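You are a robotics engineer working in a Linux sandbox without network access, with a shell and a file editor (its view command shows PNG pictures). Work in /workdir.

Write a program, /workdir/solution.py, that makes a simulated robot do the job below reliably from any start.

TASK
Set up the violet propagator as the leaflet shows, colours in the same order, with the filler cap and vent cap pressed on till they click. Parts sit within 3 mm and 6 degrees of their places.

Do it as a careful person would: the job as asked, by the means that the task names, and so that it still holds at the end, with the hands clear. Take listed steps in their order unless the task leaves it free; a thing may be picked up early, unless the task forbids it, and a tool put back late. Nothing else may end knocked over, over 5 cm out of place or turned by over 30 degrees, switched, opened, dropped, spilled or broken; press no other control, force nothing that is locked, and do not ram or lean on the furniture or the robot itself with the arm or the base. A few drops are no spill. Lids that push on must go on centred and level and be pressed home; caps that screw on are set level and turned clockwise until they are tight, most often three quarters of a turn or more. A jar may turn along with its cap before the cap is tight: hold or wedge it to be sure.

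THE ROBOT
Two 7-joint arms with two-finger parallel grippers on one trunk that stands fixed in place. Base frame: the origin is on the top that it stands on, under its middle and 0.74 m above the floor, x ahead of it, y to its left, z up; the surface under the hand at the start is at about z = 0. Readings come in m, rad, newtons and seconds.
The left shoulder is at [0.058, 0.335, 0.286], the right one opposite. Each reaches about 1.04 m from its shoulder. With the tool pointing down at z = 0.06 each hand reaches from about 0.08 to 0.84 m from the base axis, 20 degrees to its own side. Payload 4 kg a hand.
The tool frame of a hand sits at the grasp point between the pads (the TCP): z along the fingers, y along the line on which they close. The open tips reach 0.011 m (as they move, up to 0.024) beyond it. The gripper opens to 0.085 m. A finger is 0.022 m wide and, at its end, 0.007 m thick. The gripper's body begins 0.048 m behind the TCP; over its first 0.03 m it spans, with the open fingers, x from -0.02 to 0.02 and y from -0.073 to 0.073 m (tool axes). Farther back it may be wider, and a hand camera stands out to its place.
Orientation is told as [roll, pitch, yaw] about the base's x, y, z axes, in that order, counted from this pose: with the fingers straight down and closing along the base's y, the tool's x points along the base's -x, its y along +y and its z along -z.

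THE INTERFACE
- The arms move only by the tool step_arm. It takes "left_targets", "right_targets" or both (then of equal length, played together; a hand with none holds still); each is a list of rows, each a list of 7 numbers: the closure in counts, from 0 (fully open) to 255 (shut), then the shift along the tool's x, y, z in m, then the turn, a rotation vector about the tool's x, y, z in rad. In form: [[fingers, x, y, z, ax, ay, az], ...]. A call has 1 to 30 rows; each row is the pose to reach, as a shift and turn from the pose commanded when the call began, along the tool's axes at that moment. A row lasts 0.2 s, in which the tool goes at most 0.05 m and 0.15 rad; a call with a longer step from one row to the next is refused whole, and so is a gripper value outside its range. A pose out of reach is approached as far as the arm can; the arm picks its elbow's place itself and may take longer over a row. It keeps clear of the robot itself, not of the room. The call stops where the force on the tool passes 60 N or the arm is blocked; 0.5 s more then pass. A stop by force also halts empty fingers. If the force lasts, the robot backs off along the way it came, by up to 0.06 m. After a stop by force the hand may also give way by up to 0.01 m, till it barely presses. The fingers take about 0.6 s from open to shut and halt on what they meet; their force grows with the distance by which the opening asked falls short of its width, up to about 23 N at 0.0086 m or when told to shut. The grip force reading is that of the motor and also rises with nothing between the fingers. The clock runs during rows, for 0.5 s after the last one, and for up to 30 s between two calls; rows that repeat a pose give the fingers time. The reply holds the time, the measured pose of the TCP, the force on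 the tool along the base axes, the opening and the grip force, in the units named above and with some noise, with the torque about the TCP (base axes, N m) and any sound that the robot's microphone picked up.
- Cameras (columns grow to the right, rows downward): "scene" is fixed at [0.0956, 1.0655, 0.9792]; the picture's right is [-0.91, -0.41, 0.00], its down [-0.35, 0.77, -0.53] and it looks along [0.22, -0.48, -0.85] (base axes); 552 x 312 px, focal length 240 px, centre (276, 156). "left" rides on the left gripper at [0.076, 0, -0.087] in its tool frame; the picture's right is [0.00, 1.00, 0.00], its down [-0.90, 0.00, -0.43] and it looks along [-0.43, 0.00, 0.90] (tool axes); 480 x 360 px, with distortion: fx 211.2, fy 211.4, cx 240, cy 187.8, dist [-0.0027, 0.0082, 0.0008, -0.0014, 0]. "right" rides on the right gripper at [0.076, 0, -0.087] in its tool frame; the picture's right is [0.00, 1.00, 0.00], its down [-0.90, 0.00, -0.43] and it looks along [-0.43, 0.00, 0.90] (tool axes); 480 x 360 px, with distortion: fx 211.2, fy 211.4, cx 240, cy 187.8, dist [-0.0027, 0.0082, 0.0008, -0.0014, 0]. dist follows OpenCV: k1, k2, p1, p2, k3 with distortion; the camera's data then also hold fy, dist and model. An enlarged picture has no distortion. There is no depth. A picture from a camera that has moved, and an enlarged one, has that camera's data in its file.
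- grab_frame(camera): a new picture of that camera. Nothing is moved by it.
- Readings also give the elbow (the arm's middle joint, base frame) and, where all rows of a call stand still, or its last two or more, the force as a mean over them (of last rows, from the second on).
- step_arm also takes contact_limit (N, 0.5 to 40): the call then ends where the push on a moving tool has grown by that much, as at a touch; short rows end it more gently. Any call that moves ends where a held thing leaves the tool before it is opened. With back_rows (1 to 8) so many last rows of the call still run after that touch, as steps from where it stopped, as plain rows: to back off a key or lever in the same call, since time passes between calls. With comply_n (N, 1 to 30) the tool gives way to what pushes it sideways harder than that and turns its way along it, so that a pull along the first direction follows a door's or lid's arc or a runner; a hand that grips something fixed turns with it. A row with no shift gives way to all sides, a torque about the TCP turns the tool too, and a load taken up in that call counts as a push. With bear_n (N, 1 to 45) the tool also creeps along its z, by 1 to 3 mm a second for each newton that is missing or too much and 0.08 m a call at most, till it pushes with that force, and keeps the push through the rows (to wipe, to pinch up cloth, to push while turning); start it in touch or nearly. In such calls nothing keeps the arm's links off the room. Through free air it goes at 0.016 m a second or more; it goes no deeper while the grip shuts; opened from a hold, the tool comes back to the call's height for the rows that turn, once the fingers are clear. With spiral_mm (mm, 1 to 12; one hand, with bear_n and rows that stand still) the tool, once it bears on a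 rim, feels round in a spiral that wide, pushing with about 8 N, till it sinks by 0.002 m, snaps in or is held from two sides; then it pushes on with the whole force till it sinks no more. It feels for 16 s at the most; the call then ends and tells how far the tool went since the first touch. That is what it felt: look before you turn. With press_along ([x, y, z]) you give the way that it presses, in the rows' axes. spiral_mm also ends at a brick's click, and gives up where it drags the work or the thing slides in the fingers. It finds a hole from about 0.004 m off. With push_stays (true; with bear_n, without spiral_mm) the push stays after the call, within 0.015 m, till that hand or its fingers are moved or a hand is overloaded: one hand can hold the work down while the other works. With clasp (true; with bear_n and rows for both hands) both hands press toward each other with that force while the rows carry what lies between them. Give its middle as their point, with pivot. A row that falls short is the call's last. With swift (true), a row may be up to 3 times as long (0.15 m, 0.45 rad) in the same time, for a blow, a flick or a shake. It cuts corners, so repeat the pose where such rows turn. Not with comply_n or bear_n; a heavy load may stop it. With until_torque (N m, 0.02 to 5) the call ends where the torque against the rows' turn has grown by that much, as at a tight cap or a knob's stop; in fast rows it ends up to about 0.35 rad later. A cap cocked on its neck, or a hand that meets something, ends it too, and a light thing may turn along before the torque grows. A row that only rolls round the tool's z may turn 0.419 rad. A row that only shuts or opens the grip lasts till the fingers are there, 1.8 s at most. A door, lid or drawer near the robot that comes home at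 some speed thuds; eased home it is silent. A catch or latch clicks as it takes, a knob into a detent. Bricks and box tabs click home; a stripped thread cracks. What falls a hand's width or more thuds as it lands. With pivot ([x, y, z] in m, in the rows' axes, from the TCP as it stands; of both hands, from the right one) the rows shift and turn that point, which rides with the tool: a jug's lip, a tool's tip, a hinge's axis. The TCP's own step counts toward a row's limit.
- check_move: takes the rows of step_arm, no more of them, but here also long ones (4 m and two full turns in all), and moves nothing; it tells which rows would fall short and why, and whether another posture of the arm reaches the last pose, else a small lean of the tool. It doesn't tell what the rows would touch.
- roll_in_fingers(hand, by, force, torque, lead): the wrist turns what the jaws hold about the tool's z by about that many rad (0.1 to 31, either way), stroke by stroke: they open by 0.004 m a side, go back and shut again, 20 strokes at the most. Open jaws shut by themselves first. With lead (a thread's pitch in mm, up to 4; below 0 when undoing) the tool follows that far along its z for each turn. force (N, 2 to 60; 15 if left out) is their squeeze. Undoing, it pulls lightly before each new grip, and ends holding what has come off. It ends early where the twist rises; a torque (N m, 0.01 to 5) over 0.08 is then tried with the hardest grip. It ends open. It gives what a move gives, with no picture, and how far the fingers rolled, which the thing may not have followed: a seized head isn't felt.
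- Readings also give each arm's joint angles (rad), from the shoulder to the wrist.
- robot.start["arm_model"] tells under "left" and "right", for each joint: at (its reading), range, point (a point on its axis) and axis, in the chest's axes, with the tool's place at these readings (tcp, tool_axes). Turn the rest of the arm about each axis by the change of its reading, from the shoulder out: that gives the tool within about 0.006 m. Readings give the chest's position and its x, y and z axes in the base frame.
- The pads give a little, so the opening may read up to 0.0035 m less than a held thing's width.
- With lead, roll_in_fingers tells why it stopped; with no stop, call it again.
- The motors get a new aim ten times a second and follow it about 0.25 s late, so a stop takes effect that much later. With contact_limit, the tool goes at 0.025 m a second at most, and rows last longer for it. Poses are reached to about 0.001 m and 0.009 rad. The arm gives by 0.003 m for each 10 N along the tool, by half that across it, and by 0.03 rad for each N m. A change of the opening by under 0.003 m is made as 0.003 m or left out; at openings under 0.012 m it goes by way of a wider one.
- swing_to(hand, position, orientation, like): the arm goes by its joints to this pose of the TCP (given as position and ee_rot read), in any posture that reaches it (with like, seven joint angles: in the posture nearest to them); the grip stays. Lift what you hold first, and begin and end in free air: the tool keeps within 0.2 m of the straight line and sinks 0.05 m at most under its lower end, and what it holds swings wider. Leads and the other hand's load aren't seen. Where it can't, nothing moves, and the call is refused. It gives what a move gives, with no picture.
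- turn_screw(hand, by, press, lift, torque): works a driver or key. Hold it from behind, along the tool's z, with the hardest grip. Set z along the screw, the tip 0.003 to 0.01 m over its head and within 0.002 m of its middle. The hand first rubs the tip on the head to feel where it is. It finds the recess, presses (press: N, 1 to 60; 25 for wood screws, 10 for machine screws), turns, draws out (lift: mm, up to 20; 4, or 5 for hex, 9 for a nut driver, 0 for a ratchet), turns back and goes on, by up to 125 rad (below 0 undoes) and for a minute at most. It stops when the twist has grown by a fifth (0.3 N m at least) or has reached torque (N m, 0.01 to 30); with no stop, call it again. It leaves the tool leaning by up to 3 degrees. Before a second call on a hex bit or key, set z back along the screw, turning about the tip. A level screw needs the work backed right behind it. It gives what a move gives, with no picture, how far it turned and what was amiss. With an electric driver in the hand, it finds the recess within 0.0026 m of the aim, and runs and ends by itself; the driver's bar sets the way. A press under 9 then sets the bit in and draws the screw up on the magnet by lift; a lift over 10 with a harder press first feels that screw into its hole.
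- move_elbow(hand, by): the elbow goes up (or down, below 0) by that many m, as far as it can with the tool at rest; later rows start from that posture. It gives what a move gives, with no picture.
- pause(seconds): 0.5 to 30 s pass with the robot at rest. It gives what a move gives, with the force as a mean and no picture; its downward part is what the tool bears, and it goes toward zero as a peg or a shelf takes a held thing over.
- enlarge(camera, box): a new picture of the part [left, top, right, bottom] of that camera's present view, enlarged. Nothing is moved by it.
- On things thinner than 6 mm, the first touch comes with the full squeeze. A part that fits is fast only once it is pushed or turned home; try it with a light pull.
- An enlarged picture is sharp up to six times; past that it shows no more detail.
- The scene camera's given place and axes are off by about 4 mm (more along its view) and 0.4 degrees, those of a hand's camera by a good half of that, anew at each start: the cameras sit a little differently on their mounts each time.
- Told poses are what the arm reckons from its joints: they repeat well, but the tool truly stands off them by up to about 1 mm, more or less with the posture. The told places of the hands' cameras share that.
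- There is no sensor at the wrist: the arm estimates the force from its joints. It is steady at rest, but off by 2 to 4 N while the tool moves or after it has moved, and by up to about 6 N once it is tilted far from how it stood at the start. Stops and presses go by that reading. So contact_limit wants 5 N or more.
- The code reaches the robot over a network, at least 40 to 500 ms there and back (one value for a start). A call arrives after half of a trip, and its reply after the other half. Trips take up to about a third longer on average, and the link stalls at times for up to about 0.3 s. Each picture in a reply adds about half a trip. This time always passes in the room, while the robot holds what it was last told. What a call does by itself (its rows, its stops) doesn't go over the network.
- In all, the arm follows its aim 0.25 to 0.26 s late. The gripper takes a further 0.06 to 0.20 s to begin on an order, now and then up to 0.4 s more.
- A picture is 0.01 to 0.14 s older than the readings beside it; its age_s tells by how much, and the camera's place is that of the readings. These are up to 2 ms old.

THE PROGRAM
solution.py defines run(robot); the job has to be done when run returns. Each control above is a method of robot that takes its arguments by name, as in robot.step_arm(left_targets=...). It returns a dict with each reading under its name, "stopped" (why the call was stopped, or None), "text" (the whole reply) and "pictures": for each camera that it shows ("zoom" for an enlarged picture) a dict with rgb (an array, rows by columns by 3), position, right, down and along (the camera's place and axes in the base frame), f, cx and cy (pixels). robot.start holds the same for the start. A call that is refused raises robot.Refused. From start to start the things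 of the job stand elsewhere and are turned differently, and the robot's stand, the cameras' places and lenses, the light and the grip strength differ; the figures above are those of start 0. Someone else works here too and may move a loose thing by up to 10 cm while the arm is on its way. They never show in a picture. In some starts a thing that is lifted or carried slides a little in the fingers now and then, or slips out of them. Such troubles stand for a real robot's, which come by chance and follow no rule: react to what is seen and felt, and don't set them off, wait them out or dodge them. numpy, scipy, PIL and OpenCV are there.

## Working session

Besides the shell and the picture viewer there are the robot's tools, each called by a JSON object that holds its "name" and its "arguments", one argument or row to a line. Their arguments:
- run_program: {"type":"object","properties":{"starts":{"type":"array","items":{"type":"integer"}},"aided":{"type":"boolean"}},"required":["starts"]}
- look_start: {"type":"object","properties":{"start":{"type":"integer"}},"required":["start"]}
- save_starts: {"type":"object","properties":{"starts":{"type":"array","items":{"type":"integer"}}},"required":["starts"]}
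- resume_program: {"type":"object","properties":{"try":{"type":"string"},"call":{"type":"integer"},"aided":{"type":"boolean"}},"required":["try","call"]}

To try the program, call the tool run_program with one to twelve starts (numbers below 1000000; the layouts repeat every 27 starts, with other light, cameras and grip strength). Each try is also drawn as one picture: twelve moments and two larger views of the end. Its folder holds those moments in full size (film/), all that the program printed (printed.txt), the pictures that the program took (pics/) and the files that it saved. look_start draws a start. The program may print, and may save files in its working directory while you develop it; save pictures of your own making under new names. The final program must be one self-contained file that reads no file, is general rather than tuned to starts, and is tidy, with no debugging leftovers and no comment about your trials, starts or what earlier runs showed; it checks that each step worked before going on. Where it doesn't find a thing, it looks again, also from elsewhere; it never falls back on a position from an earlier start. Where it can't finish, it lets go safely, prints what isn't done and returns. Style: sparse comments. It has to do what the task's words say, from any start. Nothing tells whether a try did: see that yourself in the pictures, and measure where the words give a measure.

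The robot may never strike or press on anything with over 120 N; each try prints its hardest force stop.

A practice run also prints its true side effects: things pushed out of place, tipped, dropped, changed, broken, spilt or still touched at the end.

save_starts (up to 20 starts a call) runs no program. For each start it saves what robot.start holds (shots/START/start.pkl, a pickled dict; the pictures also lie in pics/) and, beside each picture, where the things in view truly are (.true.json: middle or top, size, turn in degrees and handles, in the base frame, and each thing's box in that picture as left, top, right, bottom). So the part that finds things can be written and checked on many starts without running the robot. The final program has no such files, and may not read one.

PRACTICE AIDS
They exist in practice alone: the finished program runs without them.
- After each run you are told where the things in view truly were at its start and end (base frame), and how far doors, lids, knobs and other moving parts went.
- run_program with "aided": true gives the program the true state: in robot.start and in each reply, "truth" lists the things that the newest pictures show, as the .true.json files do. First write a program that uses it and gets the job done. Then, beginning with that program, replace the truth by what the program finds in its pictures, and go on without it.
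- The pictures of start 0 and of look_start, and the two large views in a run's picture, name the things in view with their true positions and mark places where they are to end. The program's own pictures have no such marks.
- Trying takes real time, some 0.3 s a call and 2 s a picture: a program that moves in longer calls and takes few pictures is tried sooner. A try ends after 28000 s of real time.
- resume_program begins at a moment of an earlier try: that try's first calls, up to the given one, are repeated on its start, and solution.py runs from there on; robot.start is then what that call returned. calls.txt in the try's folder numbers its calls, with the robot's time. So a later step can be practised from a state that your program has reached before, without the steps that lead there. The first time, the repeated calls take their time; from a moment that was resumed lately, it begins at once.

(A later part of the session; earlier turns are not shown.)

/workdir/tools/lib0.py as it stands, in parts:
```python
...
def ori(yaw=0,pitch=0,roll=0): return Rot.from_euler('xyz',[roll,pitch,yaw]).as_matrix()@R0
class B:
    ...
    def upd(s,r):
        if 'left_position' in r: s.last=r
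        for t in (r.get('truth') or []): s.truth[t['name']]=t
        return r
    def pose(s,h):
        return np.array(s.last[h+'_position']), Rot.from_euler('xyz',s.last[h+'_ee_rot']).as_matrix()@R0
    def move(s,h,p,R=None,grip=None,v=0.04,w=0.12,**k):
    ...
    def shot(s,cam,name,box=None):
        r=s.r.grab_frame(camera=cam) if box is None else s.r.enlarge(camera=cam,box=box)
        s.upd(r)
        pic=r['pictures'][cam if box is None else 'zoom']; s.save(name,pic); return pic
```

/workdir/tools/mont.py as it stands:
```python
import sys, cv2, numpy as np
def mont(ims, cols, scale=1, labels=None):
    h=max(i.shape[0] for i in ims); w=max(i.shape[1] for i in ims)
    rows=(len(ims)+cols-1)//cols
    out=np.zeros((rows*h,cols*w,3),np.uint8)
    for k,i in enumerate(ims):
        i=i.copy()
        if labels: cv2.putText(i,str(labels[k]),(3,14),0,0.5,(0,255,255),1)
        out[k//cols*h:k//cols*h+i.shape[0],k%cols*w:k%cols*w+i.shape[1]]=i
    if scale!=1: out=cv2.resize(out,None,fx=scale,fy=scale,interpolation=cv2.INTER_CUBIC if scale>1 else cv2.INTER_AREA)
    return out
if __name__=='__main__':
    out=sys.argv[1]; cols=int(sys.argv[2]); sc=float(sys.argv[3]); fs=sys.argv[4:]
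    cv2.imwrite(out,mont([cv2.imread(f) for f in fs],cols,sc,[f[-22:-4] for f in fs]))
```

{"name": "run_program", "arguments": {
  "starts": [13],
  "aided": true
}}

```text
start 13: the program ran to its end; ended at 7 s after 14 calls; force stops 0; side effects: none; picture: runs/004_start13/film.png
truly, at the start (base frame, m): water trough middle [0.452, 0.326, 0.024], turned -90.0 degrees; pot holder middle [0.359, 0.634, 0.034], turned 1.0 degrees; pink pot middle [0.233, 0.215, 0.037], turned -86.0 degrees; pink plant label middle [0.4, -0.001, 0.03], turned -89.0 degrees; blue pot middle [0.102, 0.031, 0.037], turned -89.0 degrees; blue plant label middle [0.398, 0.079, 0.03], turned -89.0 degrees; yellow pot middle [0.266, 0.133, 0.037], turned 39.0 degrees; yellow plant label middle [0.4, -0.041, 0.03], turned -89.0 degrees; purple pot middle [0.287, 0.036, 0.037], turned -30.0 degrees; purple plant label middle [0.398, 0.039, 0.03], turned -89.0 degrees; clear dome middle [0.469, 0.795, 0.048], turned -11.0 degrees; filler cap middle [0.286, 0.431, 0.008], turned -55.0 degrees; vent cap middle [0.321, 0.34, 0.007], turned -101.0 degrees; label stand middle [0.399, 0.019, 0.011], turned -89.0 degrees; propagator leaflet middle [0.637, 0.321, 0.133], turned -88.0 degrees; hanger hook middle [0.395, -0.185, 0.071], turned -90.0 degrees
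truly, at the end (base frame, m): water trough middle [0.452, 0.326, 0.024], turned -90.0 degrees; pot holder middle [0.359, 0.634, 0.034], turned 1.0 degrees; pink pot middle [0.233, 0.215, 0.037], turned -86.0 degrees; pink plant label middle [0.4, -0.001, 0.03], turned -89.0 degrees; blue pot middle [0.102, 0.031, 0.037], turned -89.0 degrees; blue plant label middle [0.398, 0.079, 0.03], turned -89.0 degrees; yellow pot middle [0.266, 0.133, 0.037], turned 39.0 degrees; yellow plant label middle [0.4, -0.041, 0.03], turned -89.0 degrees; purple pot middle [0.287, 0.036, 0.037], turned -30.0 degrees; purple plant label middle [0.398, 0.039, 0.03], turned -89.0 degrees; clear dome middle [0.469, 0.795, 0.048], turned -11.0 degrees; filler cap middle [0.286, 0.431, 0.008], turned -55.0 degrees; vent cap middle [0.321, 0.34, 0.007], turned -101.0 degrees; label stand middle [0.399, 0.019, 0.011], turned -89.0 degrees; propagator leaflet middle [0.637, 0.321, 0.133], turned -88.0 degrees; hanger hook middle [0.395, -0.185, 0.071], turned -90.0 degrees
dict_keys(['water trough', 'pot holder', 'pink pot', 'pink plant label', 'blue pot', 'blue plant label', 'yellow pot', 'yellow plant label', 'purple pot', 'purple plant label', 'clear dome', 'filler cap', 'vent cap', 'label stand', 'propagator leaflet', 'hanger hook'])
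dict_keys(['stopped', 'text', 't', 'left_position', 'left_ee_rot', 'left_wrist_force', 'left_wrist_torque', 'left_gripper_width', 'left_grip_force', 'left_joint angles', 'left_elbow', 'right_position', 'right_ee_rot', 'right_wrist_force', 'right_wrist_torque', 'right_gripper_width', 'right_grip_force', 'right_joint angles', 'right_elbow', "left joints allow a turn about the tool's z of", 'chest position', 'chest axes', 'truth', 'pictures']) dict_keys([])
t: 2.5
left_position: [0.437, 0.3219, 0.27]
left_ee_rot: [-0.002, -0.501, 0.005]
left_wrist_force: [-1.0, 0.4, 1.5]
left_wrist_torque: [-0.01, -0.05, -0.18]
left_gripper_width: 0.0853
left_grip_force: 0.0
left_joint angles: [-0.515, -0.096, -0.49, 2.199, -0.103, 0.529, -3.056]
left_elbow: [0.0191, 0.314, 0.7039]
right_position: [0.3714, 0.0604, 0.2568]
right_ee_rot: [0.002, -0.002, -0.003]
right_wrist_force: [0.0, 0.0, 0.0]
right_wrist_torque: [0.0, 0.0, -0.03]
right_gripper_width: 0.0853
right_grip_force: 0.1
right_joint angles: [0.902, 0.489, 0.012, 1.375, -0.005, 1.274, 2.248]
right_elbow: [0.187, -0.178, 0.657]
left joints allow a turn about the tool's z of: [6.283, 0.0]
chest position: [-0.0001, 0.0, 0.2859]
chest axes: [[1.0, 0.0, 0.0], [0.0, 1.0, 0.0], [0.0, 0.0, 1.0]]
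{'position': array([0.3288, 0.3224, 0.3109]), 'right': array([-0.0037,  1.    , -0.0029]), 'down': array([0.5858, 0.0045, 0.8104]), 'along': array([ 0.8104,  0.0014, -0.5858]), 'f': 280.7, 'cx': 239.0, 'cy': 249.1, 'age_s': 0.104, 'rgb': (358, 480, 3)}
{'position': array([0.3288, 0.3224, 0.3108]), 'right': array([-0.0036,  1.    , -0.003 ]), 'down': array([0.5861, 0.0045, 0.8102]), 'along': array([ 0.8102,  0.0012, -0.5861]), 'f': 840.7, 'cx': -238.3, 'cy': 31.4, 'age_s': 0.106, 'rgb': (358, 480, 3)}
dict_keys(['stopped', 'text', 'taken', 'truth', 'pictures']) taken
{'position': array([-0.084 , -0.0928,  0.9678]), 'right': array([ 0.6247, -0.7809,  0.    ]), 'down': array([-0.6743, -0.5394, -0.5044]), 'along': array([ 0.3939,  0.3151, -0.8635]), 'f': 743.3, 'cx': 552.0, 'cy': 312.0, 'age_s': 0.114, 'rgb': (312, 552, 3)}
```

```bash
cd /workdir; ls runs/004_start13 runs/004_start13/*/; cat runs/004_start13/calls.txt | cut -c1-200; cd runs/004_start13; python3 - <<'E'
import cv2,numpy as np,glob,os
d=os.path.dirname(glob.glob('**/leafz00.png',recursive=True)[0]) or '.'
im=np.vstack([np.hstack([cv2.imread(f'{d}/leafz{i}{j}.png') for i in range(3)]) for j in range(3)])
cv2.imwrite('/workdir/v/a.png',im[::-1,::-1])
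E
```

```text
runs/004_start13:
calls.txt
film
film.png
leaf.pkl
leaf.png
leafz.pkl
leafz.png
leafz00.pkl
leafz00.png
leafz01.pkl
leafz01.png
leafz02.pkl
leafz02.png
leafz10.pkl
leafz10.png
leafz11.pkl
leafz11.png
leafz12.pkl
leafz12.png
leafz20.pkl
leafz20.png
leafz21.pkl
leafz21.png
leafz22.pkl
leafz22.png
pics
printed.txt
sc.pkl
sc.png
solution.py

runs/004_start13/film/:
00_0s.png
01_0s.png
02_0s.png
03_5s.png
04_5s.png
05_5s.png
06_5s.png
07_5s.png
08_5s.png
09_7s.png
10_7s.png
11_7s.png

runs/004_start13/pics/:
000_left.json
000_left.png
000_right.json
000_right.png
000_scene.json
000_scene.png
002_left.json
002_left.png
003_zoom.json
003_zoom.png
004_zoom.json
004_zoom.png
005_zoom.json
005_zoom.png
006_zoom.json
006_zoom.png
007_zoom.json
007_zoom.png
008_zoom.json
008_zoom.png
009_zoom.json
009_zoom.png
011_zoom.json
011_zoom.png
012_zoom.json
012_zoom.png
013_zoom.json
013_zoom.png
014_left.json
014_left.png
015_zoom.json
015_zoom.png
1 2.5 s step_arm
2 2.7 s grab_frame
3 3.1 s enlarge
4 3.4 s enlarge
5 3.7 s enlarge
6 4.0 s enlarge
7 4.4 s enlarge
8 4.7 s enlarge
9 5.0 s enlarge
10 5.4 s enlarge
11 5.7 s enlarge
12 6.0 s enlarge
13 6.3 s grab_frame
14 6.7 s enlarge
```

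View /workdir/v/a.png

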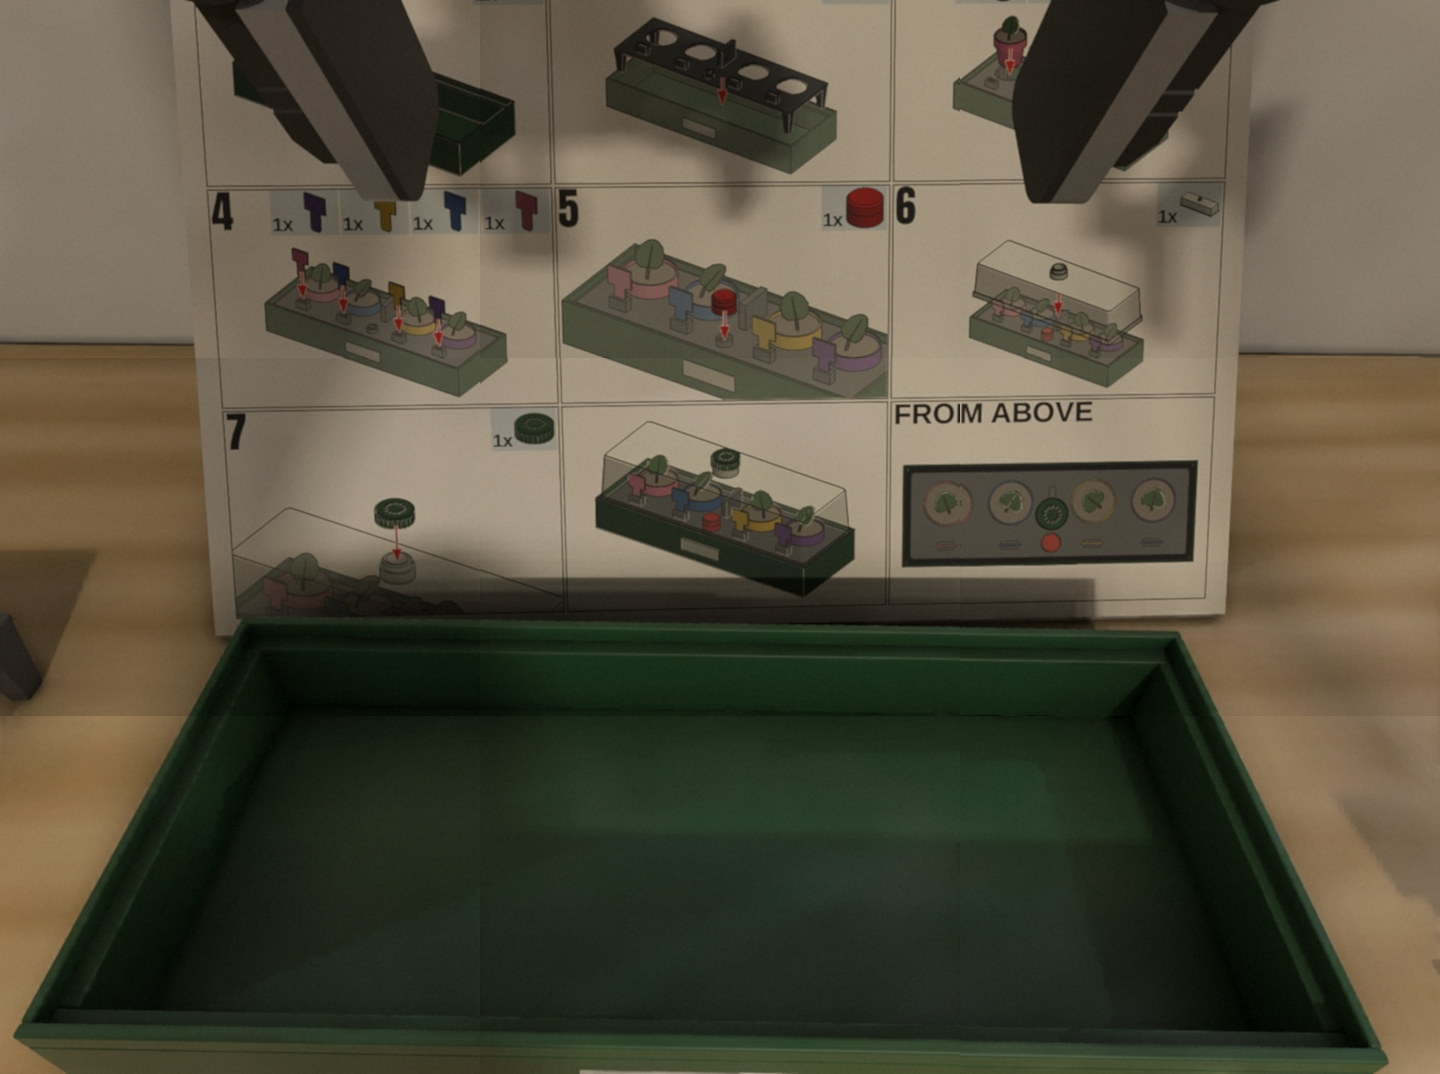

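```bash
cd /workdir; cat tools/lib0.py > solution.py; cat >> solution.py <<'E'
def proj(p,X):
    d=np.array(X)-p['position']; return np.array([d@p['right'],d@p['down']])/(d@p['along'])*p['f']+[p['cx'],p['cy']]
def run(robot):
    b=B(robot)
    T=b.truth
    tr=np.array(T['water trough']['centre'])
    if 'propagator leaflet' not in T:
        b.move('left',[tr[0]-0.05,tr[1],0.33],ori(0,-0.4)); b.shot('left','pre')
    L=np.array(T['propagator leaflet']['centre']); a=np.radians(T['propagator leaflet']['yaw']+90)
    f=np.array([np.cos(a),np.sin(a),0])
    r=b.move('left',L*[1,1,0]-0.22*f+[0,0,0.35],ori(a,-0.5))
    p=b.shot('left','leaf')
    u,v=proj(p,L)
    p=b.shot('left','leafz',[int(u-130),int(v-100),int(u+130),int(v+95)])
E
```

```text
(no output)
```

{"name": "run_program", "arguments": {
  "starts": [0,1,3,6,12,27],
  "aided": true
}}

```text
start 0: the program ran to its end; ended at 3 s after 3 calls; force stops 0; side effects: none; picture: runs/005_start0/film.png
truly, at the start (base frame, m): water trough middle [0.247, 0.51, 0.024], turned -179.0 degrees; pot holder middle [0.458, 0.791, 0.034], turned -1.0 degrees; pink pot middle [0.317, 0.257, 0.037], turned 30.0 degrees; pink plant label middle [0.42, 0.192, 0.03], turned -99.0 degrees; blue pot middle [0.631, 0.157, 0.037], turned -62.0 degrees; blue plant label middle [0.433, 0.271, 0.03], turned -99.0 degrees; yellow pot middle [0.311, 0.352, 0.037], turned -43.0 degrees; yellow plant label middle [0.414, 0.152, 0.03], turned -99.0 degrees; purple pot middle [0.198, 0.349, 0.037], turned -34.0 degrees; purple plant label middle [0.425, 0.231, 0.03], turned -99.0 degrees; clear dome middle [0.253, 0.963, 0.048], turned -8.0 degrees; filler cap middle [0.248, 0.742, 0.008], turned -116.0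 degrees; vent cap middle [0.415, 0.691, 0.007], turned -111.0 degrees; propagator leaflet middle [0.596, 0.506, 0.133], turned -94.0 degrees; hanger hook middle [0.395, 0.015, 0.071], turned -90.0 degrees; hook block middle [0.395, 0.015, 0.01], turned -90.0 degrees
truly, at the end (base frame, m): water trough middle [0.247, 0.51, 0.024], turned -179.0 degrees; pot holder middle [0.458, 0.791, 0.034], turned -1.0 degrees; pink pot middle [0.317, 0.257, 0.037], turned 30.0 degrees; pink plant label middle [0.42, 0.192, 0.03], turned -99.0 degrees; blue pot middle [0.631, 0.157, 0.037], turned -62.0 degrees; blue plant label middle [0.433, 0.271, 0.03], turned -99.0 degrees; yellow pot middle [0.311, 0.352, 0.037], turned -43.0 degrees; yellow plant label middle [0.414, 0.152, 0.03], turned -99.0 degrees; purple pot middle [0.198, 0.349, 0.037], turned -34.0 degrees; purple plant label middle [0.425, 0.231, 0.03], turned -99.0 degrees; clear dome middle [0.253, 0.963, 0.048], turned -8.0 degrees; filler cap middle [0.248, 0.742, 0.008], turned -116.0 degrees; vent cap middle [0.415, 0.691, 0.007], turned -111.0 degrees; hanger hook middle [0.395, 0.015, 0.071], turned -90.0 degrees; hook block middle [0.395, 0.015, 0.01], turned -90.0 degrees; propagator leaflet middle [0.596, 0.506, 0.133], turned -94.0 degrees

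start 1: the program ran to its end; ended at 3 s after 3 calls; force stops 0; side effects: none; picture: runs/005_start1/film.png
truly, at the start (base frame, m): water trough middle [0.444, 0.39, 0.024], turned -89.0 degrees; pot holder middle [0.417, 0.658, 0.034], turned -179.0 degrees; pink pot middle [0.174, 0.441, 0.037], turned 70.0 degrees; pink plant label middle [0.401, 0.104, 0.03], turned -58.0 degrees; blue pot middle [0.27, 0.04, 0.037], turned 159.0 degrees; blue plant label middle [0.359, 0.172, 0.03], turned -58.0 degrees; yellow pot middle [0.237, 0.146, 0.037], turned -20.0 degrees; yellow plant label middle [0.422, 0.07, 0.03], turned -58.0 degrees; purple pot middle [0.283, 0.227, 0.037], turned 18.0 degrees; purple plant label middle [0.379, 0.137, 0.03], turned -58.0 degrees; clear dome middle [0.274, 0.796, 0.048], turned -176.0 degrees; filler cap middle [0.308, 0.518, 0.008], turned 129.0 degrees; vent cap middle [0.326, 0.358, 0.007], turned 165.0 degrees; label stand middle [0.39, 0.121, 0.011], turned -58.0 degrees; hanger hook middle [0.395, -0.185, 0.071], turned -90.0 degrees; propagator leaflet middle [0.624, 0.334, 0.133], turned -90.0 degrees
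truly, at the end (base frame, m): water trough middle [0.444, 0.39, 0.024], turned -89.0 degrees; pot holder middle [0.417, 0.658, 0.034], turned -179.0 degrees; pink pot middle [0.174, 0.441, 0.037], turned 70.0 degrees; pink plant label middle [0.401, 0.104, 0.03], turned -58.0 degrees; blue pot middle [0.27, 0.04, 0.037], turned 159.0 degrees; blue plant label middle [0.359, 0.172, 0.03], turned -58.0 degrees; yellow pot middle [0.237, 0.146, 0.037], turned -20.0 degrees; yellow plant label middle [0.422, 0.07, 0.03], turned -58.0 degrees; purple pot middle [0.283, 0.227, 0.037], turned 18.0 degrees; purple plant label middle [0.379, 0.137, 0.03], turned -58.0 degrees; clear dome middle [0.274, 0.796, 0.048], turned -176.0 degrees; filler cap middle [0.308, 0.518, 0.008], turned 129.0 degrees; vent cap middle [0.326, 0.358, 0.007], turned 165.0 degrees; label stand middle [0.39, 0.121, 0.011], turned -58.0 degrees; propagator leaflet middle [0.624, 0.334, 0.133], turned -90.0 degrees; hanger hook middle [0.395, -0.185, 0.071], turned -90.0 degrees

start 3: the program ran to its end; ended at 2 s after 3 calls; force stops 0; side effects: none; picture: runs/005_start3/film.png
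truly, at the start (base frame, m): water trough middle [0.448, 0.532, 0.024], turned -92.0 degrees; pot holder middle [0.311, 0.779, 0.034], turned 3.0 degrees; pink pot middle [0.298, 0.362, 0.037], turned 122.0 degrees; pink plant label middle [0.466, 0.242, 0.03], turned -101.0 degrees; blue pot middle [0.148, 0.501, 0.037], turned -107.0 degrees; blue plant label middle [0.481, 0.32, 0.03], turned -101.0 degrees; yellow pot middle [0.316, 0.229, 0.037], turned -28.0 degrees; yellow plant label middle [0.458, 0.202, 0.03], turned -101.0 degrees; purple pot middle [0.17, 0.311, 0.037], turned 47.0 degrees; purple plant label middle [0.472, 0.281, 0.03], turned -101.0 degrees; clear dome middle [0.312, 0.973, 0.048], turned 170.0 degrees; filler cap middle [0.176, 0.608, 0.008], turned 5.0 degrees; vent cap middle [0.342, 0.597, 0.007], turned -96.0 degrees; propagator leaflet middle [0.643, 0.558, 0.133], turned -90.0 degrees; hanger hook middle [0.395, 0.015, 0.071], turned -90.0 degrees; hook block middle [0.395, 0.015, 0.01], turned -90.0 degrees
truly, at the end (base frame, m): water trough middle [0.448, 0.532, 0.024], turned -92.0 degrees; pot holder middle [0.311, 0.779, 0.034], turned 3.0 degrees; pink pot middle [0.298, 0.362, 0.037], turned 122.0 degrees; pink plant label middle [0.466, 0.242, 0.03], turned -101.0 degrees; blue pot middle [0.148, 0.501, 0.037], turned -107.0 degrees; blue plant label middle [0.481, 0.32, 0.03], turned -101.0 degrees; yellow pot middle [0.316, 0.229, 0.037], turned -28.0 degrees; yellow plant label middle [0.458, 0.202, 0.03], turned -101.0 degrees; purple pot middle [0.17, 0.311, 0.037], turned 47.0 degrees; purple plant label middle [0.472, 0.281, 0.03], turned -101.0 degrees; clear dome middle [0.312, 0.973, 0.048], turned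 170.0 degrees; filler cap middle [0.176, 0.608, 0.008], turned 5.0 degrees; vent cap middle [0.342, 0.597, 0.007], turned -96.0 degrees; hanger hook middle [0.395, 0.015, 0.071], turned -90.0 degrees; hook block middle [0.395, 0.015, 0.01], turned -90.0 degrees; propagator leaflet middle [0.643, 0.558, 0.133], turned -90.0 degrees

start 6: the program ran to its end; ended at 2 s after 3 calls; force stops 0; side effects: none; picture: runs/005_start6/film.png
truly, at the start (base frame, m): water trough middle [0.393, 0.192, 0.024], turned -86.0 degrees; pot holder middle [0.272, 0.471, 0.034], turned 14.0 degrees; pink pot middle [0.102, 0.212, 0.037], turned 37.0 degrees; pink plant label middle [0.4, -0.143, 0.03], turned -117.0 degrees; blue pot middle [0.127, -0.113, 0.037], turned 104.0 degrees; blue plant label middle [0.436, -0.072, 0.03], turned -117.0 degrees; yellow pot middle [0.252, 0.133, 0.037], turned -50.0 degrees; yellow plant label middle [0.382, -0.179, 0.03], turned -117.0 degrees; purple pot middle [0.209, -0.056, 0.037], turned 121.0 degrees; purple plant label middle [0.417, -0.107, 0.03], turned -117.0 degrees; clear dome middle [0.337, 0.657, 0.048], turned 177.0 degrees; filler cap middle [0.156, 0.014, 0.008], turned -49.0 degrees; vent cap middle [0.299, -0.05, 0.007], turned -47.0 degrees; propagator leaflet middle [0.581, 0.2, 0.133], turned -90.0 degrees; label stand middle [0.408, -0.125, 0.011], turned -117.0 degrees; hanger hook middle [0.345, -0.335, 0.071], turned -90.0 degrees
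truly, at the end (base frame, m): water trough middle [0.393, 0.192, 0.024], turned -86.0 degrees; pot holder middle [0.272, 0.471, 0.034], turned 14.0 degrees; pink pot middle [0.102, 0.212, 0.037], turned 37.0 degrees; pink plant label middle [0.4, -0.143, 0.03], turned -117.0 degrees; blue pot middle [0.127, -0.113, 0.037], turned 104.0 degrees; blue plant label middle [0.436, -0.072, 0.03], turned -117.0 degrees; yellow pot middle [0.252, 0.133, 0.037], turned -50.0 degrees; yellow plant label middle [0.382, -0.179, 0.03], turned -117.0 degrees; purple pot middle [0.209, -0.056, 0.037], turned 121.0 degrees; purple plant label middle [0.417, -0.107, 0.03], turned -117.0 degrees; clear dome middle [0.337, 0.657, 0.048], turned 177.0 degrees; filler cap middle [0.156, 0.014, 0.008], turned -49.0 degrees; vent cap middle [0.299, -0.05, 0.007], turned -47.0 degrees; label stand middle [0.408, -0.125, 0.011], turned -117.0 degrees; hanger hook middle [0.345, -0.335, 0.071], turned -90.0 degrees; hook block middle [0.345, -0.335, 0.01], turned -90.0 degrees

start 12: the program ran to its end; ended at 4 s after 3 calls; force stops 0; side effects: none; picture: runs/005_start12/film.png
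truly, at the start (base frame, m): water trough middle [0.317, 0.059, 0.024], turned -134.0 degrees; pot holder middle [0.455, 0.272, 0.034], turned -41.0 degrees; pink pot middle [-0.036, -0.095, 0.037], turned -160.0 degrees; blue pot middle [0.053, -0.147, 0.037], turned -90.0 degrees; yellow pot middle [0.206, -0.395, 0.037], turned 105.0 degrees; purple pot middle [-0.019, -0.242, 0.037], turned 132.0 degrees; clear dome middle [0.627, 0.299, 0.048], turned -46.0 degrees; filler cap middle [0.172, 0.057, 0.008], turned -91.0 degrees; vent cap middle [0.261, 0.219, 0.007], turned -15.0 degrees; propagator leaflet middle [0.433, -0.138, 0.133], turned -140.0 degrees; label stand middle [0.115, -0.194, 0.011], turned -138.0 degrees
truly, at the end (base frame, m): water trough middle [0.317, 0.059, 0.024], turned -134.0 degrees; pot holder middle [0.455, 0.272, 0.034], turned -41.0 degrees; pink pot middle [-0.036, -0.095, 0.037], turned -160.0 degrees; pink plant label middle [0.101, -0.208, 0.03], turned -138.0 degrees; blue pot middle [0.053, -0.147, 0.037], turned -90.0 degrees; blue plant label middle [0.16, -0.155, 0.03], turned -138.0 degrees; yellow pot middle [0.206, -0.395, 0.037], turned 105.0 degrees; yellow plant label middle [0.071, -0.235, 0.03], turned -138.0 degrees; purple pot middle [-0.019, -0.242, 0.037], turned 132.0 degrees; purple plant label middle [0.13, -0.181, 0.03], turned -138.0 degrees; clear dome middle [0.627, 0.299, 0.048], turned -46.0 degrees; filler cap middle [0.172, 0.057, 0.008], turned -91.0 degrees; vent cap middle [0.261, 0.219, 0.007], turned -15.0 degrees; propagator leaflet middle [0.433, -0.138, 0.133], turned -140.0 degrees; label stand middle [0.115, -0.194, 0.011], turned -138.0 degrees

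start 27: the program crashed; ended at 3 s after 2 calls; force stops 0; side effects: none; picture: runs/005_start27/film.png
truly, at the start (base frame, m): water trough middle [0.247, 0.51, 0.024], turned -179.0 degrees; pot holder middle [0.458, 0.791, 0.034], turned -1.0 degrees; pink pot middle [0.317, 0.257, 0.037], turned 30.0 degrees; pink plant label middle [0.42, 0.192, 0.03], turned -99.0 degrees; blue pot middle [0.631, 0.157, 0.037], turned -62.0 degrees; blue plant label middle [0.433, 0.271, 0.03], turned -99.0 degrees; yellow pot middle [0.312, 0.351, 0.037], turned -43.0 degrees; yellow plant label middle [0.414, 0.152, 0.03], turned -99.0 degrees; purple pot middle [0.198, 0.349, 0.037], turned -34.0 degrees; purple plant label middle [0.425, 0.231, 0.03], turned -99.0 degrees; clear dome middle [0.253, 0.963, 0.048], turned -8.0 degrees; filler cap middle [0.248, 0.742, 0.008], turned -116.0 degrees; vent cap middle [0.415, 0.691, 0.007], turned -111.0 degrees; hanger hook middle [0.395, 0.015, 0.071], turned -90.0 degrees; hook block middle [0.395, 0.015, 0.01], turned -90.0 degrees; ant moat middle [0.285, 0.015, 0.013], turned -90.0 degrees
truly, at the end (base frame, m): water trough middle [0.247, 0.51, 0.024], turned -179.0 degrees; pot holder middle [0.458, 0.791, 0.034], turned -1.0 degrees; pink pot middle [0.317, 0.257, 0.037], turned 30.0 degrees; pink plant label middle [0.42, 0.192, 0.03], turned -99.0 degrees; blue pot middle [0.631, 0.157, 0.037], turned -62.0 degrees; blue plant label middle [0.433, 0.271, 0.03], turned -99.0 degrees; yellow pot middle [0.312, 0.351, 0.037], turned -43.0 degrees; yellow plant label middle [0.414, 0.152, 0.03], turned -99.0 degrees; purple pot middle [0.198, 0.349, 0.037], turned -34.0 degrees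; purple plant label middle [0.425, 0.231, 0.03], turned -99.0 degrees; clear dome middle [0.253, 0.963, 0.048], turned -8.0 degrees; filler cap middle [0.248, 0.742, 0.008], turned -116.0 degrees; vent cap middle [0.415, 0.691, 0.007], turned -111.0 degrees; hanger hook middle [0.395, 0.015, 0.071], turned -90.0 degrees; hook block middle [0.395, 0.015, 0.01], turned -90.0 degrees; ant moat middle [0.285, 0.015, 0.013], turned -90.0 degrees
Traceback (most recent call last):
  File "solution.py", line 41, in run
    L=np.array(T['propagator leaflet']['centre']); a=np.radians(T['propagator leaflet']['yaw']+90)
               ~^^^^^^^^^^^^^^^^^^^^^^
KeyError: 'propagator leaflet'
```

```bash
cd /workdir; python3 - <<'E'
import cv2,sys
sys.path.insert(0,'tools')
from mont import mont
ims=[cv2.imread(f'runs/005_start{s}/leafz.png')[::-1,::-1] for s in (0,1,3,6,12)]+[cv2.imread('runs/005_start27/pre.png')[::-1,::-1]]
cv2.imwrite('v/a.png',mont(ims,3,1.2))
E
```

```text
(no output)
```

View /workdir/v/a.png

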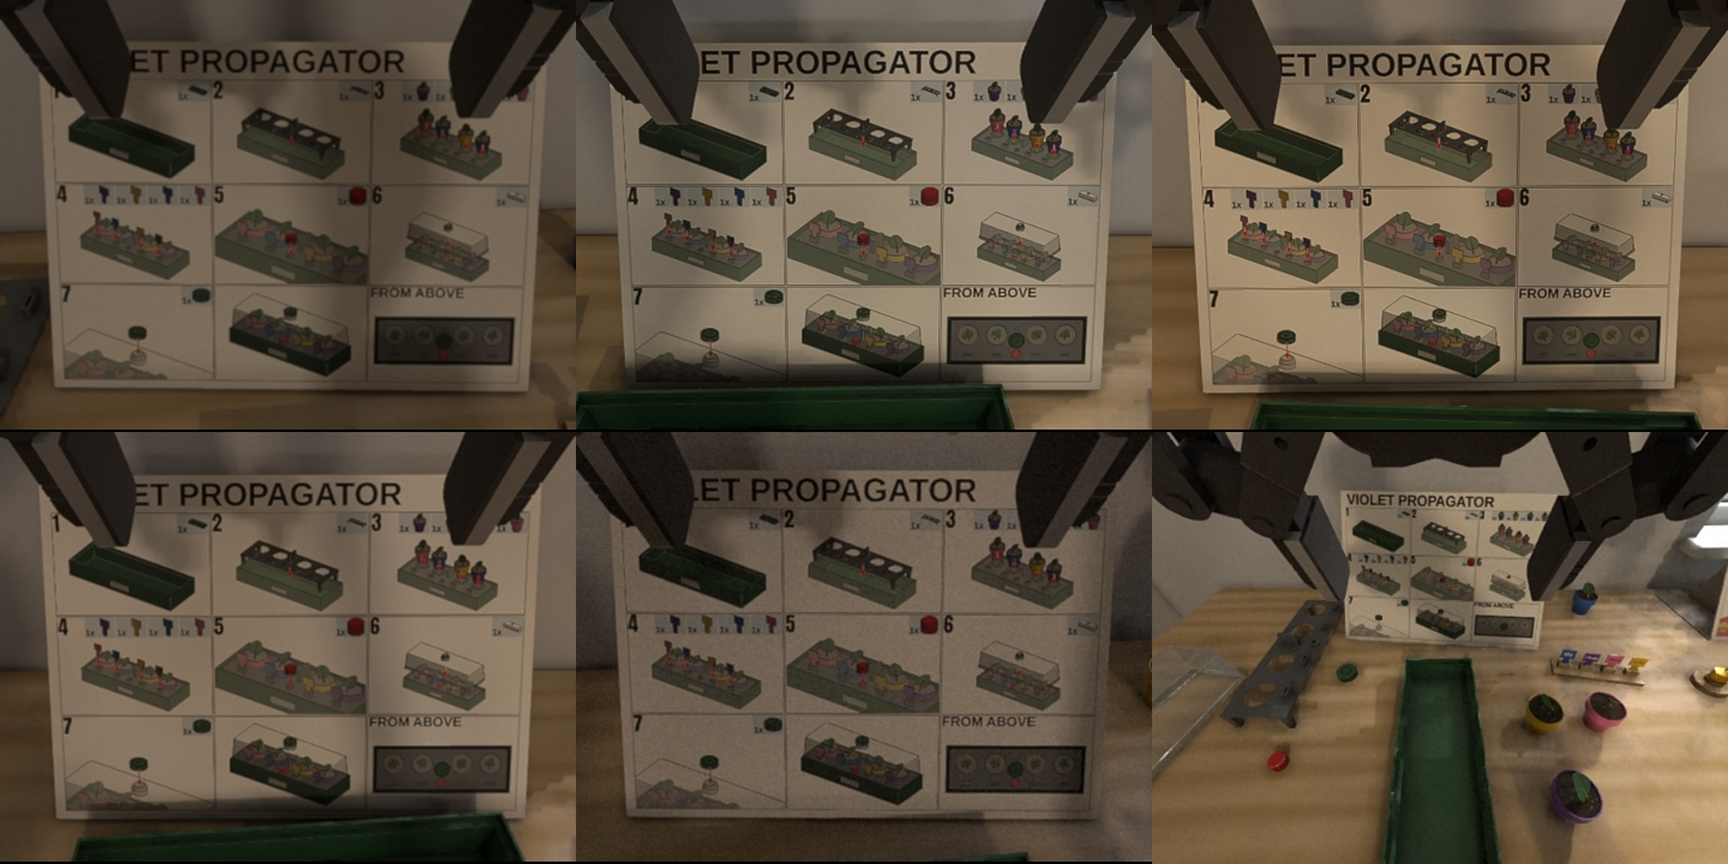

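```bash
cd /workdir; cat >> tools/lib0.py <<'E'
SH={'left':np.array([0.06,0.33]),'right':np.array([0.06,-0.33])}
def proj(p,X):
    d=np.array(X)-p['position']; return np.array([d@p['right'],d@p['down']])/(d@p['along'])*p['f']+[p['cx'],p['cy']]
def az(h,p): return np.arctan2(p[1]-SH[h][1],p[0]-SH[h][0])
def yp(R):
    y=R[:,1]; yaw=np.arctan2(-y[0],y[1]); z=R[:,2]
    return yaw, np.arctan2(-(z[0]*np.cos(yaw)+z[1]*np.sin(yaw)),-z[2])
def go(b,h,p,yaw,pitch=0,v=0.04,w=0.13,**k):
    p=np.array(p,float); p0,Ra=b.pose(h); y0,t0=yp(Ra)
    q7=b.last[h+'_joint angles'][6]
    a0=az(h,p0); a1=a0+(az(h,p)-a0+np.pi)%(2*np.pi)-np.pi
    y0+=2*np.pi*np.round((a0+np.pi-q7-y0)/(2*np.pi))
    y1=a1+(yaw-a1)%(2*np.pi)
    n=max(1,int(np.ceil(max(np.linalg.norm(p-p0)/v,np.hypot(y1-y0,pitch-t0)/w))))
    way=[(p0+(p-p0)*i/n,ori(y0+(y1-y0)*i/n,t0+(pitch-t0)*i/n)) for i in range(1,n+1)]
    for i in range(0,n,20):
        p0,Ra=b.pose(h)
        rows=[[b.grip[h],*map(float,Ra.T@(q-p0)),*map(float,Rot.from_matrix(Ra.T@R).as_rotvec())] for q,R in way[i:i+20]]
        r=b.upd(b.r.step_arm(**{h+'_targets':rows},**k))
        if r['stopped']: print('stopped',r['stopped']); break
    e=np.linalg.norm(b.pose(h)[0]-p)
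    if e>0.003: print('short',e,r['text'][:300])
    return r
CAM=np.array([0.076,0,-0.087]); AL=np.array([-0.431,0,0.902])
def view(b,h,X,yaw,pitch,dist):
    R=ori(yaw,pitch); p=np.array(X)-R@AL*dist-R@CAM
    return go(b,h,p,yaw,pitch)
def zoom(b,h,name,X,half):
    p,R=b.pose(h); c=b.start_cam[h]
    pic={'position':p+R@CAM,'right':R[:,1],'along':R@AL,'down':np.cross(R@AL,R[:,1]),'f':c['f'],'cx':c['cx'],'cy':c['cy']}
    u,v=proj(pic,X); u=int(np.clip(u,half,480-half)); v=int(np.clip(v,half*.75,360-half*.75))
    return b.shot(h,name,[u-half,int(v-half*.75),u+half,int(v+half*.75)])
E
cat tools/lib0.py > solution.py; cat >> solution.py <<'E'
def run(robot):
    b=B(robot); b.start_cam=robot.start['pictures']
    T=b.truth; C=lambda n:np.array(T[n]['centre'])
    H=C('pot holder'); a=np.radians(T['pot holder']['yaw']); ex=np.array([np.cos(a),np.sin(a),0]); ey=np.array([-ex[1],ex[0],0])
    h='left'
    k=0
    for yaw,pitch,d in ((np.pi/2,0.445,0.26),(np.pi,0.445,0.26),(-np.pi/2,0.445,0.26),(np.pi/2,-0.45,0.24),(-np.pi/2,-0.45,0.24),(np.pi,-0.3,0.26)):
        view(b,h,H,yaw,pitch,d)
        b.shot(h,f'h{k}')
        zoom(b,h,f'h{k}_c',H-ey*0.015,45); zoom(b,h,f'h{k}_a',H+ex*0.11,60); zoom(b,h,f'h{k}_b',H-ex*0.11,60)
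        k+=1
    D=C('clear dome'); k=0
    for yaw,pitch,d in ((-np.pi/2,0.445,0.28),(np.pi,0.445,0.28),(np.pi/2+0.2,-0.45,0.28)):
        view(b,h,D,yaw,pitch,d)
        b.shot(h,f'd{k}')
        zoom(b,h,f'd{k}_c',D+[0,0,0.04],40); zoom(b,h,f'd{k}_a',D+ex*0.13,70); zoom(b,h,f'd{k}_b',D-ex*0.13,70)
        k+=1
    go(b,h,[0.35,0.45,0.3],np.pi)
    b.shot('scene','grip',[330,20,552,150])
    W=C('water trough'); k=0
    for yaw,pitch,d in ((np.pi,0.445,0.3),(np.pi/2,0.445,0.3),(0.1,-0.2,0.28)):
        view(b,h,W,yaw,pitch,d)
        b.shot(h,f't{k}')
        zoom(b,h,f't{k}_a',W+[0,0.13,0],60); zoom(b,h,f't{k}_b',W+[0,-0.13,0],60); zoom(b,h,f't{k}_c',W+[-0.05,0,0],50)
        k+=1
    go(b,h,[0.35,0.45,0.3],np.pi)
    h='right'; S=C('label stand'); k=0
    for yaw,pitch,d in ((np.pi,0.445,0.22),(np.pi/2,0.445,0.22),(0.1,-0.5,0.22),(np.pi,-0.5,0.22)):
        view(b,h,S+[0,0,0.02],yaw,pitch,d)
        b.shot(h,f's{k}')
        zoom(b,h,f's{k}_a',C('blue plant label'),40); zoom(b,h,f's{k}_b',S+[0,0,0.02],100)
        k+=1
    for n,nm in (('pink pot','p'),('filler cap','f'),('vent cap','v')):
        for k,(yaw,pitch,d) in enumerate(((np.pi,0.445,0.2),(np.pi,-0.55,0.2))):
            view(b,h,C(n),yaw,pitch,d); zoom(b,h,f'{nm}{k}',C(n),40 if nm!='p' else 60)
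    pickle.dump(T,open('truth.pkl','wb'))
E
```

```text
(no output)
```

{"name": "run_program", "arguments": {
  "starts": [15],
  "aided": true
}}

```text
start 15: the program crashed; ended at 59 s after 68 calls; force stops 0; side effects: none; picture: runs/006_start15/film.png
truly, at the start (base frame, m): water trough middle [0.45, 0.154, 0.024], turned -91.0 degrees; pot holder middle [0.364, 0.405, 0.034], turned -2.0 degrees; pink pot middle [0.217, 0.01, 0.037], turned 165.0 degrees; pink plant label middle [0.445, -0.151, 0.03], turned -82.0 degrees; blue pot middle [0.358, -0.225, 0.037], turned 5.0 degrees; blue plant label middle [0.434, -0.072, 0.03], turned -82.0 degrees; yellow pot middle [0.325, 0.216, 0.037], turned -173.0 degrees; yellow plant label middle [0.451, -0.191, 0.03], turned -82.0 degrees; purple pot middle [0.531, -0.16, 0.037], turned 53.0 degrees; purple plant label middle [0.438, -0.112, 0.03], turned -82.0 degrees; clear dome middle [0.332, 0.601, 0.048], turned -3.0 degrees; filler cap middle [0.252, 0.174, 0.008], turned 13.0 degrees; vent cap middle [0.146, 0.217, 0.007], turned -169.0 degrees; label stand middle [0.442, -0.131, 0.011], turned -82.0 degrees; propagator leaflet middle [0.634, 0.164, 0.133], turned -90.0 degrees; hanger hook middle [0.395, -0.385, 0.071], turned -90.0 degrees
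truly, at the end (base frame, m): water trough middle [0.45, 0.154, 0.024], turned -91.0 degrees; pot holder middle [0.364, 0.405, 0.034], turned -2.0 degrees; pink pot middle [0.217, 0.01, 0.037], turned 165.0 degrees; pink plant label middle [0.445, -0.151, 0.03], turned -82.0 degrees; blue pot middle [0.358, -0.225, 0.037], turned 5.0 degrees; blue plant label middle [0.434, -0.072, 0.03], turned -82.0 degrees; yellow pot middle [0.325, 0.216, 0.037], turned -173.0 degrees; yellow plant label middle [0.451, -0.191, 0.03], turned -82.0 degrees; purple pot middle [0.531, -0.16, 0.037], turned 53.0 degrees; purple plant label middle [0.438, -0.112, 0.03], turned -82.0 degrees; clear dome middle [0.332, 0.601, 0.048], turned -3.0 degrees; filler cap middle [0.252, 0.174, 0.008], turned 13.0 degrees; vent cap middle [0.146, 0.217, 0.007], turned -169.0 degrees; label stand middle [0.442, -0.131, 0.011], turned -82.0 degrees; hook block middle [0.395, -0.385, 0.01], turned -90.0 degrees; ant moat middle [0.285, -0.385, 0.013], turned -90.0 degrees
short 0.017278458875769304 t: 24.5
left_position: [0.3653, 0.4688, 0.1384]
left_ee_rot: [-0.004, -0.445, -1.875]
left_wrist_force: [-0.2, -1.6, 2.3]
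left_wrist_torque: [0.31, -0.07, 0.01]
left_gripper_width: 0.0851
left_grip_force: 0.2
left_joint angles: [-3.058, -1.129, -1.59, 1.805, -0.953, 1.859, 0.442]
left_elbow: [0.4411
short 0.007950597025280047 t: 34.7
left_position: [0.3075, 0.5968, 0.2187]
left_ee_rot: [-0.007, 0.45, -2.901]
left_wrist_force: [1.1, -1.9, -1.2]
left_wrist_torque: [0.33, 0.04, 0.05]
left_gripper_width: 0.0851
left_grip_force: 0.0
left_joint angles: [-3.063, -0.463, -1.496, 2.21, -1.047, 1.115, 1.873]
left_elbow: [0.2521, 0
short 0.12106879416594403 t: 35.9
left_position: [0.3087, 0.5954, 0.2186]
left_ee_rot: [-0.016, 0.436, -2.936]
left_wrist_force: [1.0, -0.8, -0.2]
left_wrist_torque: [0.09, 0.11, 0.16]
left_gripper_width: 0.0851
left_grip_force: 0.1
left_joint angles: [-3.058, -0.478, -1.491, 2.199, -1.038, 1.133, 1.888]
left_elbow: [0.2579,
Traceback (most recent call last):
  File "solution.py", line 93, in run
    view(b,h,S+[0,0,0.02],yaw,pitch,d)
    ~~~~^^^^^^^^^^^^^^^^^^^^^^^^^^^^^^
  File "solution.py", line 59, in view
    return go(b,h,p,yaw,pitch)
  File "solution.py", line 51, in go
    r=b.upd(b.r.step_arm(**{h+'_targets':rows},**k))
            ~~~~~~~~~~~~^^^^^^^^^^^^^^^^^^^^^^^^^^^
Refused: row 1 steps farther than a row can; nothing moved
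```

```bash
cd /workdir; R=runs/006_start15; python3 tools/mont.py v/a.png 4 0.9 $R/h0.png $R/h0_c.png $R/h0_a.png $R/h0_b.png $R/h3.png $R/h3_c.png $R/h3_a.png $R/h3_b.png $R/h4.png $R/h4_c.png $R/h4_a.png $R/h4_b.png; python3 tools/mont.py v/b.png 4 0.9 $R/d0.png $R/d0_c.png $R/d0_a.png $R/d0_b.png $R/t0.png $R/t0_a.png $R/t2.png $R/t2_c.png $R/s0.png $R/s0_a.png $R/s1_b.png $R/grip.png; ls $R/*.png | tr '\n' ' ' | sed "s#$R/##g"
```

```text
d0.png d0_a.png d0_b.png d0_c.png d1.png d1_a.png d1_b.png d1_c.png d2.png d2_a.png d2_b.png d2_c.png film.png grip.png h0.png h0_a.png h0_b.png h0_c.png h1.png h1_a.png h1_b.png h1_c.png h2.png h2_a.png h2_b.png h2_c.png h3.png h3_a.png h3_b.png h3_c.png h4.png h4_a.png h4_b.png h4_c.png h5.png h5_a.png h5_b.png h5_c.png t0.png t0_a.png t0_b.png t0_c.png t1.png t1_a.png t1_b.png t1_c.png t2.png t2_a.png t2_b.png t2_c.png [ WARN:0@0.027] global loadsave.cpp:275 findDecoder imread_('runs/006_start15/s0.png'): can't open/read file: check file path/integrity
[ WARN:0@0.027] global loadsave.cpp:275 findDecoder imread_('runs/006_start15/s0_a.png'): can't open/read file: check file path/integrity
[ WARN:0@0.027] global loadsave.cpp:275 findDecoder imread_('runs/006_start15/s1_b.png'): can't open/read file: check file path/integrity
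Traceback (most recent call last):
  File "/workdir/tools/mont.py", line 14, in <module>
    cv2.imwrite(out,mont([cv2.imread(f) for f in fs],cols,sc,[f[-22:-4] for f in fs]))
                    ~~~~^^^^^^^^^^^^^^^^^^^^^^^^^^^^^^^^^^^^^^^^^^^^^^^^^^^^^^^^^^^^^
  File "/workdir/tools/mont.py", line 3, in mont
    h=max(i.shape[0] for i in ims); w=max(i.shape[1] for i in ims)
  File "/workdir/tools/mont.py", line 3, in <genexpr>
    h=max(i.shape[0] for i in ims); w=max(i.shape[1] for i in ims)
          ^^^^^^^
AttributeError: 'NoneType' object has no attribute 'shape'
```

View /workdir/v/a.png

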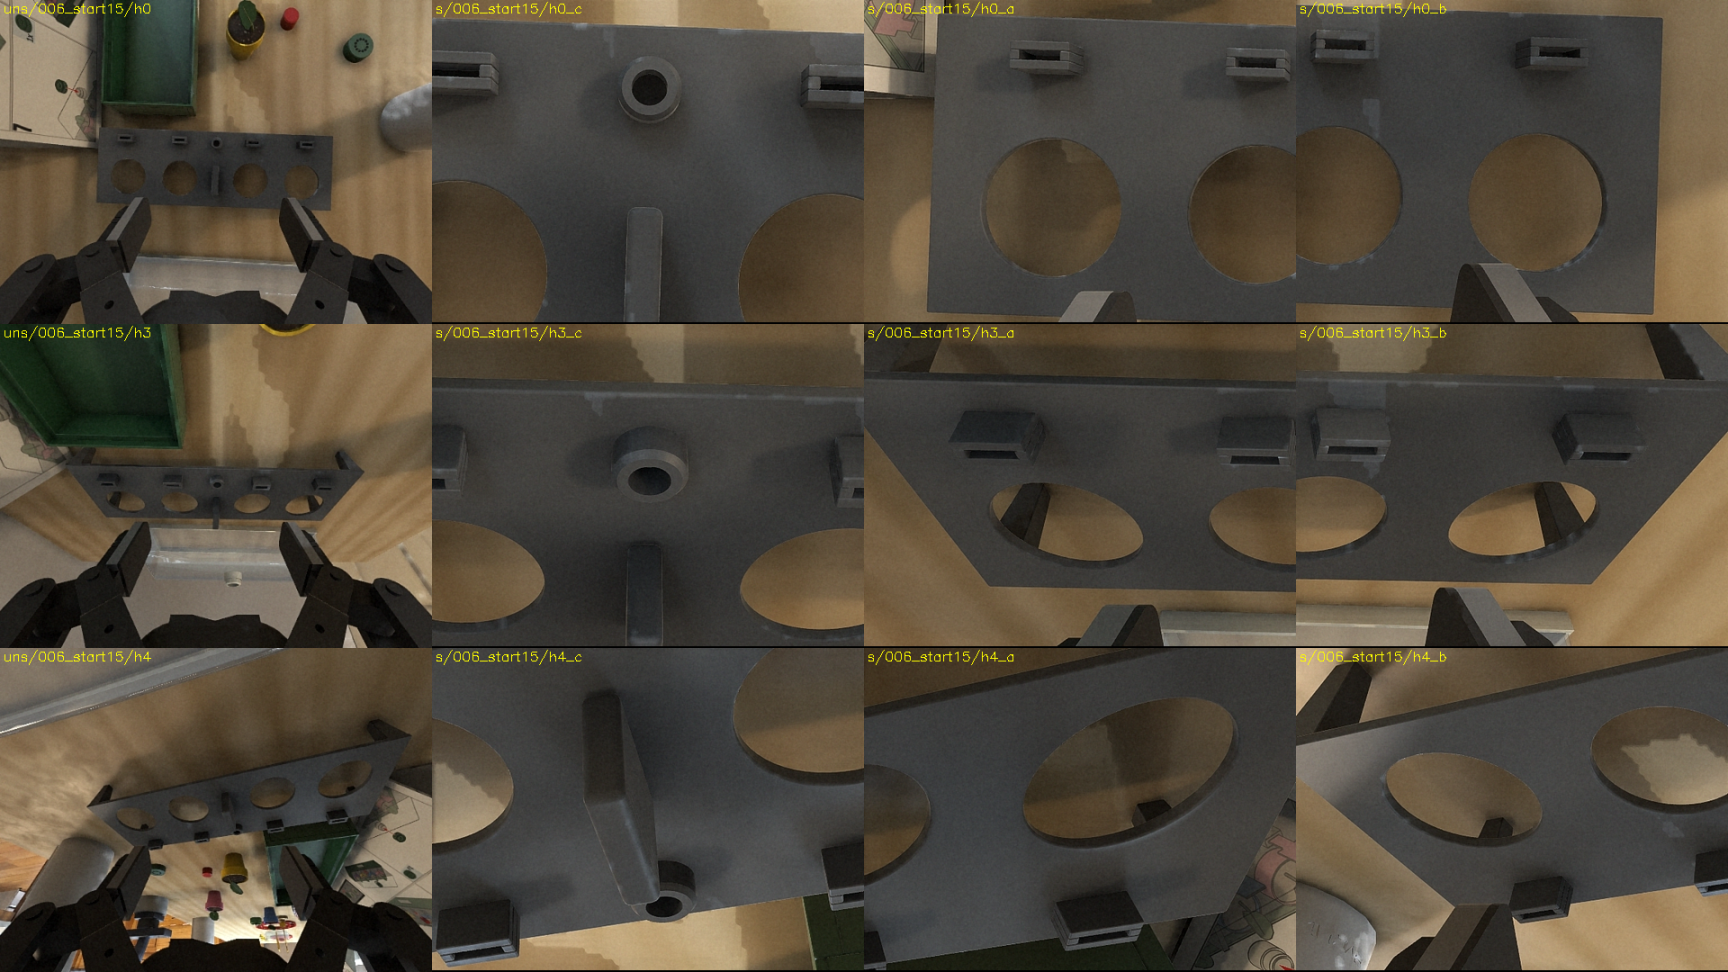

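View /workdir/v/b.png

```text
The path /workdir/v/b.png does not exist. Please provide a valid path.
```

```bash
cd /workdir; R=runs/006_start15; python3 tools/mont.py v/b.png 4 0.9 $R/d0.png $R/d0_c.png $R/d0_a.png $R/d0_b.png $R/t0.png $R/t0_a.png $R/t2.png $R/t2_c.png $R/t2_a.png $R/t1.png $R/d1.png $R/grip.png
```

```text
(no output)
```

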